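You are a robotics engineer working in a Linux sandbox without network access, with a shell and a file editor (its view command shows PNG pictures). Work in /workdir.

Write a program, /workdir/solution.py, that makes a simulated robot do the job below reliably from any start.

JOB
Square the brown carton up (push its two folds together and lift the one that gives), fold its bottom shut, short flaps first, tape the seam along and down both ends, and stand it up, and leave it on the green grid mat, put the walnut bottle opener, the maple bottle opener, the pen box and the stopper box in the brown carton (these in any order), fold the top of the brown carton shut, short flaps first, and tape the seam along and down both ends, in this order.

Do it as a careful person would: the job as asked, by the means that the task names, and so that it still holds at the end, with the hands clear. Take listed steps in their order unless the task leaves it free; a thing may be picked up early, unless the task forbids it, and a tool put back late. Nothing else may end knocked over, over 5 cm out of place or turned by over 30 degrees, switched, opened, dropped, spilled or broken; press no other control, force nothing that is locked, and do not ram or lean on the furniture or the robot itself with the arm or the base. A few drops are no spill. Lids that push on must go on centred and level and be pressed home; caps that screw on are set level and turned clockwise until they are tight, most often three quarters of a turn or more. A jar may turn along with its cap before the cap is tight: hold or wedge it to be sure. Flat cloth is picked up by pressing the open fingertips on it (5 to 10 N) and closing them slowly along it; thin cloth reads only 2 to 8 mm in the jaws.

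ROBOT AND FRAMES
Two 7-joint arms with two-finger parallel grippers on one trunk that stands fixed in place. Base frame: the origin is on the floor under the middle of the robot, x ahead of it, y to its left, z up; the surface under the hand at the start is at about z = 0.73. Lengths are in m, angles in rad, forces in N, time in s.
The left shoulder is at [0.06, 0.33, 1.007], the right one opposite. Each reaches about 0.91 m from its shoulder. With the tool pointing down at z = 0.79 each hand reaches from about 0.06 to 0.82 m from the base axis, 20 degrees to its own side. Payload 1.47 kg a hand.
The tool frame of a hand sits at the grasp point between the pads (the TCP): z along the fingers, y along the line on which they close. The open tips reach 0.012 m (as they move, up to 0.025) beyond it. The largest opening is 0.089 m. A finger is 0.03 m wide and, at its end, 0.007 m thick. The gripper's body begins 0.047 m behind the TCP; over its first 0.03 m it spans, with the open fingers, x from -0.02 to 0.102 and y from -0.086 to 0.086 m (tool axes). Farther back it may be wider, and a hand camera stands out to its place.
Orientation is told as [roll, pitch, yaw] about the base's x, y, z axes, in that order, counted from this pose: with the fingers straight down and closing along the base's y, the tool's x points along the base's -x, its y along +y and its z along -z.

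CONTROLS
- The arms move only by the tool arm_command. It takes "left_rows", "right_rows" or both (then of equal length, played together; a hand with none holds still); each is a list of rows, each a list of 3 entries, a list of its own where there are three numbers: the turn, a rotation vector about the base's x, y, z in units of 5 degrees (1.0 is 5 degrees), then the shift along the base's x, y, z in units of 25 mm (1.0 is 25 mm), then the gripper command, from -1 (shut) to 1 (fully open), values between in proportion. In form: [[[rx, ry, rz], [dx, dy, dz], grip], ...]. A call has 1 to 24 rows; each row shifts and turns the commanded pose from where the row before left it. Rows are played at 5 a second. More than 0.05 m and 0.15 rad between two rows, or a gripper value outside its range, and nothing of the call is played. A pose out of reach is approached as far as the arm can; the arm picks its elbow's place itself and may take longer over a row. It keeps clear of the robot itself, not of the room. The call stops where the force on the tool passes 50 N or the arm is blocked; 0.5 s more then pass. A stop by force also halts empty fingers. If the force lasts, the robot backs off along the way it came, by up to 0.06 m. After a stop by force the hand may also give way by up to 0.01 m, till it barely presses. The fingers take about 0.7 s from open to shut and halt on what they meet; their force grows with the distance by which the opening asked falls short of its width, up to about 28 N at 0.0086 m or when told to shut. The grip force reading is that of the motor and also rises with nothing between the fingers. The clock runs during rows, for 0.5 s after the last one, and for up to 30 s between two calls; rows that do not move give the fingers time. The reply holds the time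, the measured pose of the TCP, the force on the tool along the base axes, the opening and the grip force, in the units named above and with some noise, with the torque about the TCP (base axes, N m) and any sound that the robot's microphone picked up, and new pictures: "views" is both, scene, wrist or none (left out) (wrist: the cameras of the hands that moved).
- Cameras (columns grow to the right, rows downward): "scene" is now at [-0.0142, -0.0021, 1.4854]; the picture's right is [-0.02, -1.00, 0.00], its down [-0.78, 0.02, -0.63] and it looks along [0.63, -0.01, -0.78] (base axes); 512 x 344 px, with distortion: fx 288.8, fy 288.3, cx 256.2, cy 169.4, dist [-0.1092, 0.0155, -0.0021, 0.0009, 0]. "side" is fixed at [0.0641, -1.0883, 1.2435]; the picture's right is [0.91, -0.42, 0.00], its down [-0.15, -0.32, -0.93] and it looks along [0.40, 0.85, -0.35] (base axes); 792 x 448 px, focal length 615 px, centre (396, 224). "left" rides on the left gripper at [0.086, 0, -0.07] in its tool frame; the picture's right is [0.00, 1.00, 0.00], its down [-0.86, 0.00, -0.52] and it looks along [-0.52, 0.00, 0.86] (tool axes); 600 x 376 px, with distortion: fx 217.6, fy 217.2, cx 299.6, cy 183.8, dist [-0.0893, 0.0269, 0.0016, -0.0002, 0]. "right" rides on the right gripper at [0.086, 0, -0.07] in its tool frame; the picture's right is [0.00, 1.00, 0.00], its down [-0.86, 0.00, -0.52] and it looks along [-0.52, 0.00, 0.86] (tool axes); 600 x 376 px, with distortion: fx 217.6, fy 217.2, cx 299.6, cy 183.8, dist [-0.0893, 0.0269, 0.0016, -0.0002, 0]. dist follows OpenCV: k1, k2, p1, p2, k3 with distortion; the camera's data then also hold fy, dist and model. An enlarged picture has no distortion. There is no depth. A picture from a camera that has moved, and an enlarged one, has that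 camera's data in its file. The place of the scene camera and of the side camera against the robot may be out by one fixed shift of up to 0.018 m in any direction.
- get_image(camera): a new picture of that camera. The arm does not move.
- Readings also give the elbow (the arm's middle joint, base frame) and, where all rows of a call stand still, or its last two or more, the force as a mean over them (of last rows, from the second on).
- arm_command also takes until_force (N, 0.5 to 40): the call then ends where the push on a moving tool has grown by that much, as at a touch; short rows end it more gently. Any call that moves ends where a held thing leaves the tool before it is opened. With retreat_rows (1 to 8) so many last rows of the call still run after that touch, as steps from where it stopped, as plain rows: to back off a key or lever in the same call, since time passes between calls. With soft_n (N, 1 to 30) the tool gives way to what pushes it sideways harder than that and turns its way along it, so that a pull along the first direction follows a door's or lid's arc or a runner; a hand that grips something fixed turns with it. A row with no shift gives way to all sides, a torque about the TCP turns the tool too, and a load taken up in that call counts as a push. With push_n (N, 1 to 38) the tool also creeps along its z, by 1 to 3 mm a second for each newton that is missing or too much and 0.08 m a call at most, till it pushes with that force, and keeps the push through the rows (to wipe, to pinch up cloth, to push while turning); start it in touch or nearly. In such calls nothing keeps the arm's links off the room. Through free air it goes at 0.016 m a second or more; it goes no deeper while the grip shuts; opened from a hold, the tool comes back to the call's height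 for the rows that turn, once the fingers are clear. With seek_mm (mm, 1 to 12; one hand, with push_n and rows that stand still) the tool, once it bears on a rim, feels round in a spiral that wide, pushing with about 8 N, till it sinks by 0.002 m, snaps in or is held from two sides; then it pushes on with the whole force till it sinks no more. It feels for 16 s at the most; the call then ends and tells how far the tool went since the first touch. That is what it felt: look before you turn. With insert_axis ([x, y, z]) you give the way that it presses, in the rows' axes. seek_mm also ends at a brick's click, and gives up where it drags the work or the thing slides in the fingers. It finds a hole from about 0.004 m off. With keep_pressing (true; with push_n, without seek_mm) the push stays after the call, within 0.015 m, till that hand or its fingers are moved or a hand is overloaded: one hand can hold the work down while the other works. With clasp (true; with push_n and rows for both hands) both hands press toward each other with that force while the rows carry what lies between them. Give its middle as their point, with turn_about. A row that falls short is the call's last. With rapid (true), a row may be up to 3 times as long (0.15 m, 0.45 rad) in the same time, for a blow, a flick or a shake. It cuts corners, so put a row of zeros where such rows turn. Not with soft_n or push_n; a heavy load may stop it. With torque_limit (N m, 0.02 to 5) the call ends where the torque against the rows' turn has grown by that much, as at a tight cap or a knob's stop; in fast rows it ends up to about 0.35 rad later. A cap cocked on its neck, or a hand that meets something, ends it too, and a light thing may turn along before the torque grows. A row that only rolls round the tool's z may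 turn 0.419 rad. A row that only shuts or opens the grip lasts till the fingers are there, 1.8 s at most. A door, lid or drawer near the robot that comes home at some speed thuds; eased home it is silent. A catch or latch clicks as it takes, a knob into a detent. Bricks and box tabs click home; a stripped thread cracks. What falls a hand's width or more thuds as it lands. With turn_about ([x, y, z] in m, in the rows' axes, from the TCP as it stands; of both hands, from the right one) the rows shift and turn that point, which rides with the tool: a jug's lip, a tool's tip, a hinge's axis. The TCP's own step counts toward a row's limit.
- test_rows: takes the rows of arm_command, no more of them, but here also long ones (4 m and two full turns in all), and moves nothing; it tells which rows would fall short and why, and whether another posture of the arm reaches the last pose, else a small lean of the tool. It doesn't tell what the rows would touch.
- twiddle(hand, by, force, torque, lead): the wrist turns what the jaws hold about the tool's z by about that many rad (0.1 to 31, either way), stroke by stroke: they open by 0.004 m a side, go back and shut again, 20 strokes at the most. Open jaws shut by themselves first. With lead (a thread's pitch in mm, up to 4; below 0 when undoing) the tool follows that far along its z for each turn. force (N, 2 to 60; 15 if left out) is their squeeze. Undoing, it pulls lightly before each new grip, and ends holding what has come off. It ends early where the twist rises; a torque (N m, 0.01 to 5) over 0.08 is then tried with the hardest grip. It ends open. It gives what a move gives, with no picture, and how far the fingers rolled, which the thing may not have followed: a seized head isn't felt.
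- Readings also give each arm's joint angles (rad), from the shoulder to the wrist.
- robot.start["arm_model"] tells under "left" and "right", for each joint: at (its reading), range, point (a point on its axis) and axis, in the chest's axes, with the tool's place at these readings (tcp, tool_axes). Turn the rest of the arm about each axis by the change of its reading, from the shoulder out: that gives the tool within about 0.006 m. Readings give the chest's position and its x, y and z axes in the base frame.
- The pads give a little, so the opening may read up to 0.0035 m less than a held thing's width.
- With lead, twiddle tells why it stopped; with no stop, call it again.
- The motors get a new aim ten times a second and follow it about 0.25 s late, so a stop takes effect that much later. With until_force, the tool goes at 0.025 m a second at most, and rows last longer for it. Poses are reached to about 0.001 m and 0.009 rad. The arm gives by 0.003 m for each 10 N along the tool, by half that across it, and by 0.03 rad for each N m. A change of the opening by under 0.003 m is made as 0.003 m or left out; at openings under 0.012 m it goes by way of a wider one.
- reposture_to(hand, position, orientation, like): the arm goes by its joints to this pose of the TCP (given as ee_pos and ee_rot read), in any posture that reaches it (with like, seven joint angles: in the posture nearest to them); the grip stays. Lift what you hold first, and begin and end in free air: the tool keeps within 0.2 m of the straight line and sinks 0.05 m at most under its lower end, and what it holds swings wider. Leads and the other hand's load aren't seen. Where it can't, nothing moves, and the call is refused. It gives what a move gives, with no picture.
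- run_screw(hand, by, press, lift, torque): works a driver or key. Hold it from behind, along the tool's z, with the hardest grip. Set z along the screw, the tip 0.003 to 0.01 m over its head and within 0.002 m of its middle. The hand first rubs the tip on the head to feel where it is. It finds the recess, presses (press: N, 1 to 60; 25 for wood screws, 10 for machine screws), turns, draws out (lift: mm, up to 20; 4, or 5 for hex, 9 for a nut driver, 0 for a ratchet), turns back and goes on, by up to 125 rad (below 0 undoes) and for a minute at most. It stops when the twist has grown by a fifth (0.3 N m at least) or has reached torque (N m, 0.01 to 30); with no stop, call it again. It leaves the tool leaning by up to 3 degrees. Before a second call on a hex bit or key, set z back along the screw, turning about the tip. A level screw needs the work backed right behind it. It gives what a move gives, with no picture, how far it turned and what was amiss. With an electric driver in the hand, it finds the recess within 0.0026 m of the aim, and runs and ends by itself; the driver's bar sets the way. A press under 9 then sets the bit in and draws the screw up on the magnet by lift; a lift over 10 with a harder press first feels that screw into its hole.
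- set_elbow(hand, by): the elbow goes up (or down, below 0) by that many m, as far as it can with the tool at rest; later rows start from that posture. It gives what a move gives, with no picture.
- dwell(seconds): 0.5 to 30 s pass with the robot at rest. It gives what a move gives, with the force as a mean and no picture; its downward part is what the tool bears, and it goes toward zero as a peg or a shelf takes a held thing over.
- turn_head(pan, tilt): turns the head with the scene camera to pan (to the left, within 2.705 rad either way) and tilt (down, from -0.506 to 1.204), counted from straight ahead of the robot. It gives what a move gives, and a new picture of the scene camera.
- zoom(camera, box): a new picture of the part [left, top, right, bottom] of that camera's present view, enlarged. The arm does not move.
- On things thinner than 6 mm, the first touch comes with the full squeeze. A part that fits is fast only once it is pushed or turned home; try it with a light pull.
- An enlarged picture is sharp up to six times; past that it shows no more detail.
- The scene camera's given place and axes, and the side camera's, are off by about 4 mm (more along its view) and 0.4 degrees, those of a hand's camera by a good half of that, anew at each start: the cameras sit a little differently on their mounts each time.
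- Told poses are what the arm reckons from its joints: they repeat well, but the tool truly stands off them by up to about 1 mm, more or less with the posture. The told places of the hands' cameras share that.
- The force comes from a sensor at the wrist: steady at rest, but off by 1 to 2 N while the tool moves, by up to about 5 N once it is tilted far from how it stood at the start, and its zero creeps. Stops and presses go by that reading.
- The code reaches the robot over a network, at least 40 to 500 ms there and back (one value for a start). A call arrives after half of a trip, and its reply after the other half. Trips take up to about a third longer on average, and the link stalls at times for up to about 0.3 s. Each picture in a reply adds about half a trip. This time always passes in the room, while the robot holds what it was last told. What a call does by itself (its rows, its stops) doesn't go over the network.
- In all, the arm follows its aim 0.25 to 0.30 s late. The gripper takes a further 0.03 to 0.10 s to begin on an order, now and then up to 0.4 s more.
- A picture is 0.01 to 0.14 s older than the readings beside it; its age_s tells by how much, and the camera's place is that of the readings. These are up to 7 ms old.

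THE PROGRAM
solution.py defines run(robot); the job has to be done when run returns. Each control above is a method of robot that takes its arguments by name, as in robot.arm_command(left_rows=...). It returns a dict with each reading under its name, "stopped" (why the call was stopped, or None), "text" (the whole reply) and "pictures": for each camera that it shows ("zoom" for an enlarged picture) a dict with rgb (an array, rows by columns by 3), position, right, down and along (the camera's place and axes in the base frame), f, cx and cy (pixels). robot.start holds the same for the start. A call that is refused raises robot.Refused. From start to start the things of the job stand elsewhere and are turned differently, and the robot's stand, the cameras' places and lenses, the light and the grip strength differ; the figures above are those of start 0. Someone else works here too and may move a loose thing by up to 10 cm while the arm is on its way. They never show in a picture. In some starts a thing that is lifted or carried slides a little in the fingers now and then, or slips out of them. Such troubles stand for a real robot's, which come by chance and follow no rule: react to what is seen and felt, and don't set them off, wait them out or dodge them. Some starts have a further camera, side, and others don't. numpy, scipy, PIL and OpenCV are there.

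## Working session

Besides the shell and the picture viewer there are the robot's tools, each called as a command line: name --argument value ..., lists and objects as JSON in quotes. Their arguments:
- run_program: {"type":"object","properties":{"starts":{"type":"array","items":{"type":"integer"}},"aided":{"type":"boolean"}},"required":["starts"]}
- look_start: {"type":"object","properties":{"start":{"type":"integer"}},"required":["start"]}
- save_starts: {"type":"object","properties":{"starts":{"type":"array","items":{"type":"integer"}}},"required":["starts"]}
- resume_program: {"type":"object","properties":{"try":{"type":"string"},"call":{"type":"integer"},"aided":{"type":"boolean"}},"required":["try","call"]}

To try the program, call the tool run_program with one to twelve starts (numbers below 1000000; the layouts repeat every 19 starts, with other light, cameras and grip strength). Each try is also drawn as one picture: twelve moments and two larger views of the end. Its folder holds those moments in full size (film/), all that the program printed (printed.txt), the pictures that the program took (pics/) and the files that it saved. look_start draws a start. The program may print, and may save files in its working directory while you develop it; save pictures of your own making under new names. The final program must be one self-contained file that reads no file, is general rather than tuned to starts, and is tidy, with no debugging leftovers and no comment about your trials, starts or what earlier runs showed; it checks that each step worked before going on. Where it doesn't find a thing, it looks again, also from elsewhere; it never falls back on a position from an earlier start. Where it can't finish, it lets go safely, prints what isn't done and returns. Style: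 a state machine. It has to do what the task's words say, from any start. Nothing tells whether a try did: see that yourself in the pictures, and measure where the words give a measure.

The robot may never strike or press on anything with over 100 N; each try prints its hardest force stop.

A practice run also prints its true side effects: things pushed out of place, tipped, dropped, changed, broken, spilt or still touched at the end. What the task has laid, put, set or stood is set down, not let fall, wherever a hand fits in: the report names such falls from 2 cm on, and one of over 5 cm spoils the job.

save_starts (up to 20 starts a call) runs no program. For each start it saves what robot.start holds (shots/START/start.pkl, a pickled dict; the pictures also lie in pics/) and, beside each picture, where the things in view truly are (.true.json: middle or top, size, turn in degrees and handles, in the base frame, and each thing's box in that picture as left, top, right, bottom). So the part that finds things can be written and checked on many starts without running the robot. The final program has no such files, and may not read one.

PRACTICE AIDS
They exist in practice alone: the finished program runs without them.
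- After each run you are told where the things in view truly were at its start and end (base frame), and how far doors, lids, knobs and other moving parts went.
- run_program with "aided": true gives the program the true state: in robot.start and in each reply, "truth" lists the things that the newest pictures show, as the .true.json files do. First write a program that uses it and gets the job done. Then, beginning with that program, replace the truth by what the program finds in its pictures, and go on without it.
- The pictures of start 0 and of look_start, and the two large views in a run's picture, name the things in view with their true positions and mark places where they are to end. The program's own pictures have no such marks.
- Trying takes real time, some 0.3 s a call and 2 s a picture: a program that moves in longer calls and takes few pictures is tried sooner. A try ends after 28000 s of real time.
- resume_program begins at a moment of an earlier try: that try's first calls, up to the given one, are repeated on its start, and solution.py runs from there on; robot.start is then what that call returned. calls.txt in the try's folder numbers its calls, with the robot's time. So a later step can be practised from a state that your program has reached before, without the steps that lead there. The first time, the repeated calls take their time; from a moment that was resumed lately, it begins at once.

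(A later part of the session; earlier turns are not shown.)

View /workdir/tmp/m.png

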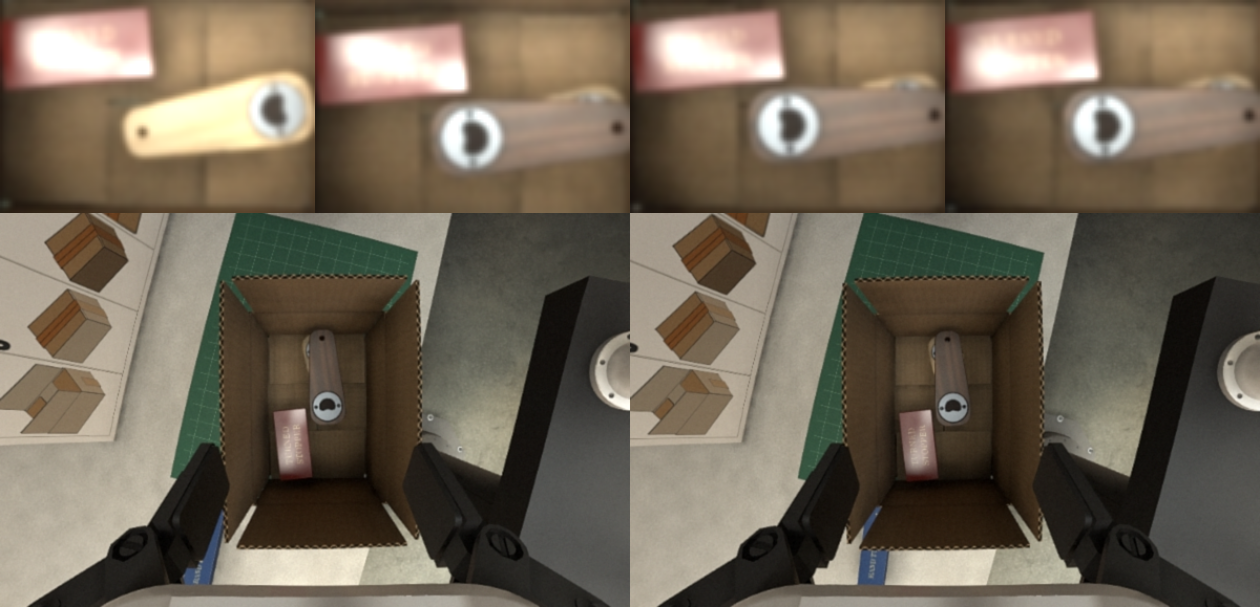

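```bash
cd /workdir && wc -l src/*.py && cat src/c_eyes.py
```

```text
  398 src/a_base.py
  136 src/b_things.py
  367 src/c_eyes.py
  995 src/d_job.py
 1896 total


# ---------------------------------------------------------------- seeing

# Where a thing was seen and in what form; how many points of its outline agree less those that don't, and their share.
Sighting = namedtuple('Sighting', 'place form score share')
PLAIN, DIM = 0.55, 0.42


class View:
    """A picture with its camera. A fault is the camera's shift and turn off its told pose, in its own axes."""

    def __init__(self, camera, picture, balls, white=None):
        self.camera, self.picture = camera, picture
        self.told = np.array(picture['position']), np.array([picture[key] for key in ('right', 'down', 'along')]).T
        self.lens = np.array([[picture['f'], 0, picture['cx']],
                              [0, picture.get('fy', picture['f']), picture['cy']],
                              [0, 0, 1]])
        self.dist = np.zeros(5) if picture.get('dist') is None else np.array(picture['dist'], float)
        self.correct(np.zeros(6))
        light = np.log(cv2.GaussianBlur(picture['rgb'].astype(np.float32), (0, 0), 0.7) + 6)
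        self.tint = light[..., :2] - light[..., 1:]
        self.free = self._free_of(balls)
        self.white = self._table_tint(light[..., 1]) if white is None else white
        self.maps = {}

    def correct(self, fault):
        eye, axes = self.told
        self.eye, self.axes = eye + axes @ fault[:3], axes @ Rotation.from_rotvec(fault[3:]).as_matrix()

    def _free_of(self, balls):
        """One where no part of the arms is in the picture."""
        height, width = self.tint.shape[:2]
        grid = np.stack(np.meshgrid(np.arange(2.0, width, 4), np.arange(2.0, height, 4)), -1)
        flat = cv2.undistortPoints(grid.reshape(-1, 1, 2), self.lens, self.dist).reshape(grid.shape)
        rays = unit(np.dstack([flat, np.ones(grid.shape[:2])])) @ self.axes.T
        centres = balls[:, :3] - self.eye
        near = np.sqrt(np.maximum((centres ** 2).sum(1) - balls[:, 3] ** 2, 0))
        free = ~((rays @ centres.T > near) & (near > 0)).any(axis=2)
        return cv2.resize(free.astype(np.float32), (width, height), interpolation=cv2.INTER_NEAREST)

    def _table_tint(self, light):
        points = vec(*product(np.arange(0.4, 0.75, 0.008), np.arange(-0.6, 0.35, 0.008), [TABLE]))
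        red, blue, light, free = (self.read(image, points) for image in (*cv2.split(self.tint), light, self.free))
        plain = (free > 0.99) & (np.abs(red) < 0.17) & (np.abs(blue) < 0.22)
        if plain.sum() < 50:
            raise Trouble('the table is not in sight')
        plain &= light >= np.percentile(light[plain], 30)
        return vec(np.median(red[plain]), np.median(blue[plain]))

    def pixels(self, points):
        """Where some points are in the picture."""
        x, y, z = np.moveaxis((points - self.eye) @ self.axes, -1, 0)
        x, y = np.clip([x, y] / np.maximum(z, 1e-3), -3, 3)
        k1, k2, p1, p2, k3 = self.dist
        r2 = x * x + y * y
        gain = 1 + r2 * (k1 + r2 * (k2 + r2 * k3))
        bent = [x * gain + 2 * p1 * x * y + p2 * (r2 + 2 * x * x), y * gain + p1 * (r2 + 2 * y * y) + 2 * p2 * x * y]
        return np.stack(bent, -1) * self.lens.diagonal()[:2] + self.lens[:2, 2]

    def read(self, image, points):
        """The values of a map of the picture at some points."""
        columns, rows = np.moveaxis(self.pixels(points) - 0.5, -1, 0)
        return ndimage.map_coordinates(image, [rows, columns], order=1)

    def likeness(self, colour):
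        """A map that is 1 where the picture has the colour, -1 where it has not, and 0 where it does not tell."""
        if colour not in self.maps:
            first, last, radius = map(np.array, COLOURS[colour])
            stroke, off = last - first, self.tint - self.white - first
            off = off - np.clip(off @ stroke / (stroke @ stroke + 1e-9), 0, 1)[..., None] * stroke
            like = np.clip(2.5 * (1 - np.linalg.norm(off, axis=2) / radius), -1, 1) * self.free
            if colour == 'mat':
                like = (like - self.likeness('table')) / 2
            if colour == GUN and self.camera in HANDS:
                # From above, the glossy roll may look as pale as the carton.
                like = np.maximum(like, self.likeness('carton'))
            self.maps[colour] = like
        return self.maps[colour]

    def rim(self, shape, spacing):
        """Points of a shape's outline as seen from here, as weights of its corners, with their outward normals."""
        corners = np.vstack(shape)
        pick, rays = np.eye(len(corners)), corners - self.eye
        weights, normals, cones = [], [], []
        for body in np.split(np.arange(len(corners)), np.cumsum([len(body) for body in shape])[:-1]):
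            flat = rays[body] @ tool(rays[body].mean(0), vec(0.6, 0.8, 0))
            hull = body[cv2.convexHull(np.float32(flat[:, :2] / flat[:, 2:]), returnPoints=False).ravel()]
            cones.append(unit(np.cross(rays[np.roll(hull, -1)], rays[hull])))
            for first, last, normal in zip(hull, np.roll(hull, -1), cones[-1]):
                count = int(np.linalg.norm(corners[last] - corners[first]) / spacing + 0.7) * (len(body) > 4)
                for share in (np.arange(count) + 0.5) / max(count, 1):
                    weights.append((1 - share) * pick[first] + share * pick[last])
                    normals.append(normal)
        weights, normals = np.array(weights), np.array(normals)
        beyond = weights @ rays + 0.0007 * normals
        bare = np.all([(beyond @ cone.T).max(axis=1) > 0 for cone in cones], axis=0)
        return weights[bare], normals[bare]

    def edges(self, shape, colour, reach):
        """The planes through the camera in which a colour ends near a shape's outline, and how many were looked for."""
        weights, normals = self.rim(shape, 0.005)
        points = weights @ np.vstack(shape)
        offsets = np.arange(-reach - 0.003, reach + 0.00301, 0.0005)
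        across = points[:, None] + offsets[:, None] * normals[:, None]
        sums = np.cumsum(self.read(self.likeness(colour), across), axis=1)
        steps = (2 * sums[:, 6:-6] - sums[:, :-12] - sums[:, 12:]) / 6
        offsets = offsets[6:-6] + 0.00025
        best = np.argmax(steps - 0.3 * np.abs(offsets) / reach, axis=1)
        in_sight = self.read(self.free, across).min(axis=1) > 0.5
        found = in_sight & (steps[np.arange(len(best)), best] > (1.25 if colour == 'mat' else 0.9))
        rays = unit(self._halfway(points + offsets[best, None] * normals, normals) - self.eye)
        planes = unit(normals - rays * (normals * rays).sum(1, keepdims=True)) @ self.axes
        return weights[found], planes[found], in_sight.sum()

    def _halfway(self, points, normals):
        """Moves points that are near an edge to where the colours of its two sides are mixed evenly."""
        half = 3 * np.linalg.norm(points - self.eye, axis=1, keepdims=True) / self.lens[0, 0] * normals
        across = points[:, None] + np.linspace(-1, 1, 13)[:, None] * half[:, None]
        rgb = np.dstack([self.read(plane, across) for plane in cv2.split(self.picture['rgb'].astype(np.float32))])
        rgb -= rgb[:, -2:].mean(1, keepdims=True)
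        inner = rgb[:, :2].mean(1, keepdims=True)
        share = np.clip((rgb * inner).sum(2) / ((inner ** 2).sum(2) + 1), 0, 1).mean(1, keepdims=True)
        return points + (2 * share - 1) * 13 / 12 * half

    def misses(self, shape, edges):
        """How far a shape's outline is off the edges that were seen."""
        weights, planes, _ = edges
        return ((weights @ np.vstack(shape) - self.eye) @ self.axes * planes).sum(1)

    def search(self, model, colour, guesses, span):
        """The best of some guesses at a model's numbers, each tried all over a span of x and y, the first two."""
        like, best = self.likeness(colour), (-np.inf, None)
        shifts = vec(*product(np.arange(-span[0], span[0], 0.005), np.arange(-span[1], span[1], 0.005), [0]))
        if len(guesses) > 1:
            probes = model(guesses[0])[0].mean(0) + np.pad(rectangle(0.03, 0.03) + [(0, 0)], ((0, 0), (0, 1)))
            shifts = shifts[self.read(like, probes + shifts[:, None]).max(axis=1) > -0.3]
        for guess in guesses if len(shifts) else ():
            shape = model(guess)
            weights, normals = self.rim(shape, np.ptp(np.vstack(shape), axis=0).max() / 12)
            points = weights @ np.vstack(shape) + shifts[:, None]
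            scores = (self.read(like, points - 0.005 * normals) - self.read(like, points + 0.006 * normals)).mean(1)
            if scores.max() > best[0]:
                best = scores.max(), guess + np.pad(shifts[scores.argmax(), :2], (0, len(guess) - 2))
        return best[1]

    def fit(self, model, colour, start, spread):
        """Refines a model's numbers. Also tells how many points of its outline agree, and how many are in sight."""
        numbers = start
        for reach in (0.012, 0.008, 0.004):
            edges = self.edges(model(numbers), colour, reach)
            numbers = settle(lambda trial: self.misses(model(trial), edges) / (reach / 4), numbers, start, spread)
        return numbers, (np.abs(self.misses(model(numbers), edges)) < 0.002).sum(), edges[2]


def settle(misses, numbers, start, spread):
    """The numbers that make the misses least, outliers aside, and stay within about a spread of the start."""
    def terms(scaled):
        miss = misses(start + scaled * spread)
        return np.r_[np.sign(miss) * np.sqrt(np.log1p(miss ** 2)), scaled]

    return start + least_squares(terms, (numbers - start) / spread, method='lm', max_nfev=30 * len(start)).x * spread


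def newcomer(before, after):
    """Where, in the carton's frame, the largest patch of its floor lies that has changed its look; None if none has."""
    change = after - before
    change -= np.median(change, axis=(0, 1))
    changed = np.hypot(change.mean(axis=2) / 0.35, np.linalg.norm(np.diff(change), axis=2) / 0.15) > 1
    patches, count = ndimage.label(ndimage.binary_opening(changed, iterations=3))
    cells = max((FLOOR[patches == patch + 1] for patch in range(count)), key=len, default=())
    print('   patch', len(cells))  # DEV
    if len(cells) < 200:
        return None
    (xx, xy), (_, yy) = np.cov(cells[:, :2].T)
    return Place(*cells.mean(axis=0), np.arctan2(-2 * xy, yy - xx) / 2 / DEG)


class Eyes:
    """Finds the things by laying their shapes over the pictures."""

    def __init__(self, robot, arms):
        self.robot, self.arms = robot, arms
        self.faults = {camera: np.zeros(6) for camera in ('scene', *HANDS)}
        self.white = {}
        self.scene = None

    def view(self, camera, picture):
        view = View(camera, picture, self.arms.balls(camera), self.white.get(camera))
        self.white[camera] = view.white
        view.correct(self.faults[camera])
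        return view

    def glance(self, hand):
        return self.view(hand, self.robot.get_image(camera=hand)['pictures'][hand])

    def face_table(self):
        self.scene = self.view('scene', self.robot.turn_head(pan=-0.12, tilt=0.88)['pictures']['scene'])

    def zoom(self, corners, margin):
        """An enlarged picture of the scene round some corners."""
        around = np.vstack([corners + vec(x, y, 0) for x, y in rectangle(2 * margin, 2 * margin)])
        pixels = np.clip(self.scene.pixels(around), 0, self.scene.free.shape[::-1])
        box = [*np.floor(pixels.min(0)), *np.ceil(pixels.max(0))]
        return self.view('scene', self.robot.zoom(camera='scene', box=[int(side) for side in box])['pictures']['zoom'])

    def calibrate(self, views):
        """Finds the mat, and the faults of the cameras with which all views agree on its outline."""
        def model(numbers):
            return mat_shape(Place(*numbers[:2], TABLE, numbers[2]))

        def posed(numbers):
            self.faults = dict(zip(self.faults, numbers[3:].reshape(3, 6)))
            for view in views:
                view.correct(self.faults[view.camera])
            return model(numbers)

        def misses(numbers):
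            shape = posed(numbers)
            return np.concatenate([view.misses(shape, marks) for view, marks in zip(views, edges)])

        def guess(view, near, span):
            return view.search(model, 'mat', [near], (span, span))

        rough = guess(self.scene, vec(0.56, -0.16, 0), 0.2)
        views = views + [self.zoom(model(rough)[0], 0.03)]
        own = [view.fit(model, 'mat', guess(view, rough, 0.04), vec(0.01, 0.01, 1))[0] for view in views]
        edges = [view.edges(model(numbers), 'mat', 0.006) for view, numbers in zip(views, own)]
        numbers = start = np.r_[np.median(own[:-1], axis=0), np.zeros(18)]
        spread = np.r_[0.02, 0.02, 2, [0.012] * 3, [0.004] * 3, ([0.002] * 3 + [0.003] * 3) * 2]
        for scale in (0.01, 0.002, 0.001):
            numbers = settle(lambda trial: misses(trial) / scale, numbers, start, spread)
            edges = [view.edges(posed(numbers), 'mat', 0.004) for view in views]
        if (np.abs(misses(numbers)) < 0.002).sum() < 150:
            raise Trouble('the mat was not found')
        self.scene.correct(self.faults['scene'])
        return Place(*numbers[:2], TABLE, numbers[2])

    def locate(self, view, shape_at, colour, guesses, span, spread):
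        """The place of a shape in a view, or None. Its numbers are x, y, yaw and whatever else the shape takes."""
        def model(numbers):
            return shape_at(Place(numbers[0], numbers[1], TABLE, numbers[2]), *numbers[3:])

        numbers = view.search(model, colour, guesses, span)
        if numbers is None:
            return None
        numbers, agreed, in_sight = view.fit(model, colour, numbers, vec(0.02, 0.02, *spread))
        share = agreed / max(in_sight, len(view.rim(model(numbers), 0.005)[0]) / 2)
        self.shares = getattr(self, 'shares', []) + [share]  # DEV
        return Sighting(Place(*numbers[:2], TABLE, numbers[2]), numbers[3:], 2 * agreed - in_sight, share)

    def views(self, shape, margin, above=None, free=None):
        """Views of a shape, one after the other: from a hand that is above it, from the head, and from a free hand."""
        if above:
            yield self.glance(above)
            self.arms.shift(above, 0.04 * (EZ - EX))
            yield self.glance(above)
        yield from (self.zoom(np.vstack(shape), wider) for wider in (margin, margin + 0.1))
        if free:
            self.arms.swing_to(free, LOOKOUT[free], HAND_DOWN, POSTURE['lookout'][free])
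            view = self.glance(free)
            self.arms.park(free)
            yield view

    def seek(self, name, views, guess, span, turns, shape_at, colour, forms=((),), spread=(), least=PLAIN):
        """Looks in one view after the other till a thing is plainly seen, and takes the form of it that fits best."""
        sightings = []
        for view in views:
            for form in forms:
                guesses = [vec(*guess.point[:2], guess.yaw + by, *form) for by in turns]
                sightings.append(self.locate(view, shape_at, colour, guesses, span, (8, *spread)))
            sightings = [sighting for sighting in sightings if sighting and sighting.share >= least]
            if any(sighting.share >= PLAIN for sighting in sightings):
                break
        if not sightings:
            raise Trouble(f'the {name} was not found')
        return max(sightings, key=lambda sighting: (sighting.share >= PLAIN, sighting.score))

    def good(self, name, guess, span=(0.12, 0.12), **hands):
        """A good. On the mat its sides take on the mat's colour, so its top alone is tried too."""
        turns = range(0, 360, 9) if 'opener' in name else range(-90, 90, 6)
        views = self.views(good_shape(name, guess), max(span) - 0.03, **hands)
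        return self.seek(name, views, guess, span, turns, partial(good_shape, name), name,
                         [[0], [0.95]], [0.001], DIM).place

    def gun(self, guess, span=(0.12, 0.12), rests=tuple(RESTS), **hands):
        """The tape gun on the table, and what it rests on."""
        def lying(place, rest):
            return Place(*place.point[:2], TABLE + GUN_HEIGHT, place.yaw, rest=rests[round(rest)])

        def shape_at(place, rest):
            return gun_shape(lying(place, rest))

        views = self.views(gun_shape(guess), max(0.03, max(span) - 0.06), **hands)
        place, form, *_ = self.seek(GUN, views, guess, span, range(-180, 180, 6), shape_at, GUN,
                                    [[rest] for rest in range(len(rests))], [0.001], DIM)
        return lying(place, *form)

    def gun_in_hand(self):
        """Where the handle shows the right hand to be on the gun: x, y and z, then its pitch and yaw."""
        point, axes = self.arms.pose('right')
        handle = prism(Place(0, 0, 0, 0), rectangle(*HANDLE), -0.0105, 0.0115)

        def model(numbers):
            hold = turn(EZ, numbers[4]) @ turn(EY, numbers[3]) @ GUN_HOLD
            return [point + (handle - numbers[:3]) @ hold @ axes.T]

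        for _ in range(2):
            view = self.glance('right')
            fits = [view.fit(model, 'handle', vec(*GUN_GRASP, pitch, 0), vec(0.004, 0.003, 0.004, 8, 3))
                    for pitch in (0, -8)]
            numbers, agreed, in_sight = max(fits, key=lambda fit: 2 * fit[1] - fit[2])
            if agreed > 0.6 * in_sight:
                return numbers
        raise Trouble('the tape gun is not in the fingers as it should be')

    def tape_shares(self, box, hand):
        """How much of the nearer half of the seam, and of the top of the end wall under a hand, has tape on it."""
        view, side = self.glance(hand), SIDE[hand]
        seam = [box.at(0, side * along, TOP) for along in np.linspace(0, 0.1, 21)]
        wall = [box.at(0, side * END, TOP - down) for down in np.linspace(0.01, 0.03, 11)]
        warmth = cv2.GaussianBlur(view.tint.sum(2), (0, 0), 1)
        shares = []
        for line in (seam, wall):
            across = view.read(warmth, np.array(line)[:, None] + np.outer([-0.045, -0.008, 0.008, 0.045], box.ex))
            shares.append(np.mean(across[:, 1:3].min(axis=1) - across[:, ::3].mean(axis=1) > 0.15))
        return shares

    def contents(self, box):
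        """The logarithm of the colours all over the carton's floor, as the left hand's camera shows them."""
        view = self.glance('left')
        light = np.log(cv2.GaussianBlur(view.picture['rgb'].astype(np.float32), (0, 0), 1.2) + 6)
        return np.dstack([view.read(plane, box.point + FLOOR @ box.axes.T) for plane in cv2.split(light)])

    def lying_carton(self, guess, **hands):
        """The carton on a long wall. The more it is thought to be open, the freer is its shear."""
        def shape_at(place, shear):
            return lying_shape(Place(*place.point, place.yaw, shear))

        views = self.views(lying_shape(guess), 0.08, **hands)
        place, form, *_ = self.seek('lying carton', views, guess, (0.16, 0.16), range(-45, 46, 3), shape_at, 'carton',
                                    [[guess.shear]], [np.clip(guess.shear - FLAT_SHEAR, 0.01, 15)])
        return Place(*place.point, place.yaw, max(form[0], FLAT_SHEAR))

    def any_carton(self, guess):
        """The unfolded carton, whether it lies or stands on its flaps."""
        def shape_at(place, shear, stands):
            if stands > 0.5:
                return standing_shape(Place(*place.point[:2], ON_FLAPS, place.yaw, shear), OPEN)
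            return lying_shape(Place(*place.point, place.yaw, max(shear, 1)))

        forms = [(FLAT_SHEAR, 0), (15, 0), (30, 0), (60, 0), (90, 0), (30, 1), (60, 1), (90, 1)]
        views = self.views(mat_shape(guess), 0.08, free='left')
        place, (shear, stands), *_ = self.seek('carton', views, guess, (0.2, 0.25), range(-48, 49, 6), shape_at,
                                               'carton', forms, [15, 0.001])
        return Place(*place.point[:2], ON_FLAPS if stands > 0.5 else TABLE, place.yaw, max(shear, FLAT_SHEAR))

    def standing_carton(self, guess, *flaps, **hands):
        """The standing carton, and the angles of its upper flaps, which are about like one of the given sets."""
        def shape_at(place, shear, *angles):
            return standing_shape(Place(*place.point[:2], guess.point[2], place.yaw, shear), angles)

        views = self.views(standing_shape(guess, flaps[0]), 0.03, **hands)
        forms, spread = [(guess.shear, *angles) for angles in flaps], [3 + abs(90 - guess.shear) / 3, 8, 8, 8, 8]
        place, form, *_ = self.seek('standing carton', views, guess, (0.12, 0.12), range(-24, 25, 4), shape_at,
                                    'carton', forms, spread)
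        return Place(*place.point[:2], guess.point[2], place.yaw, form[0]), form[1:]
```

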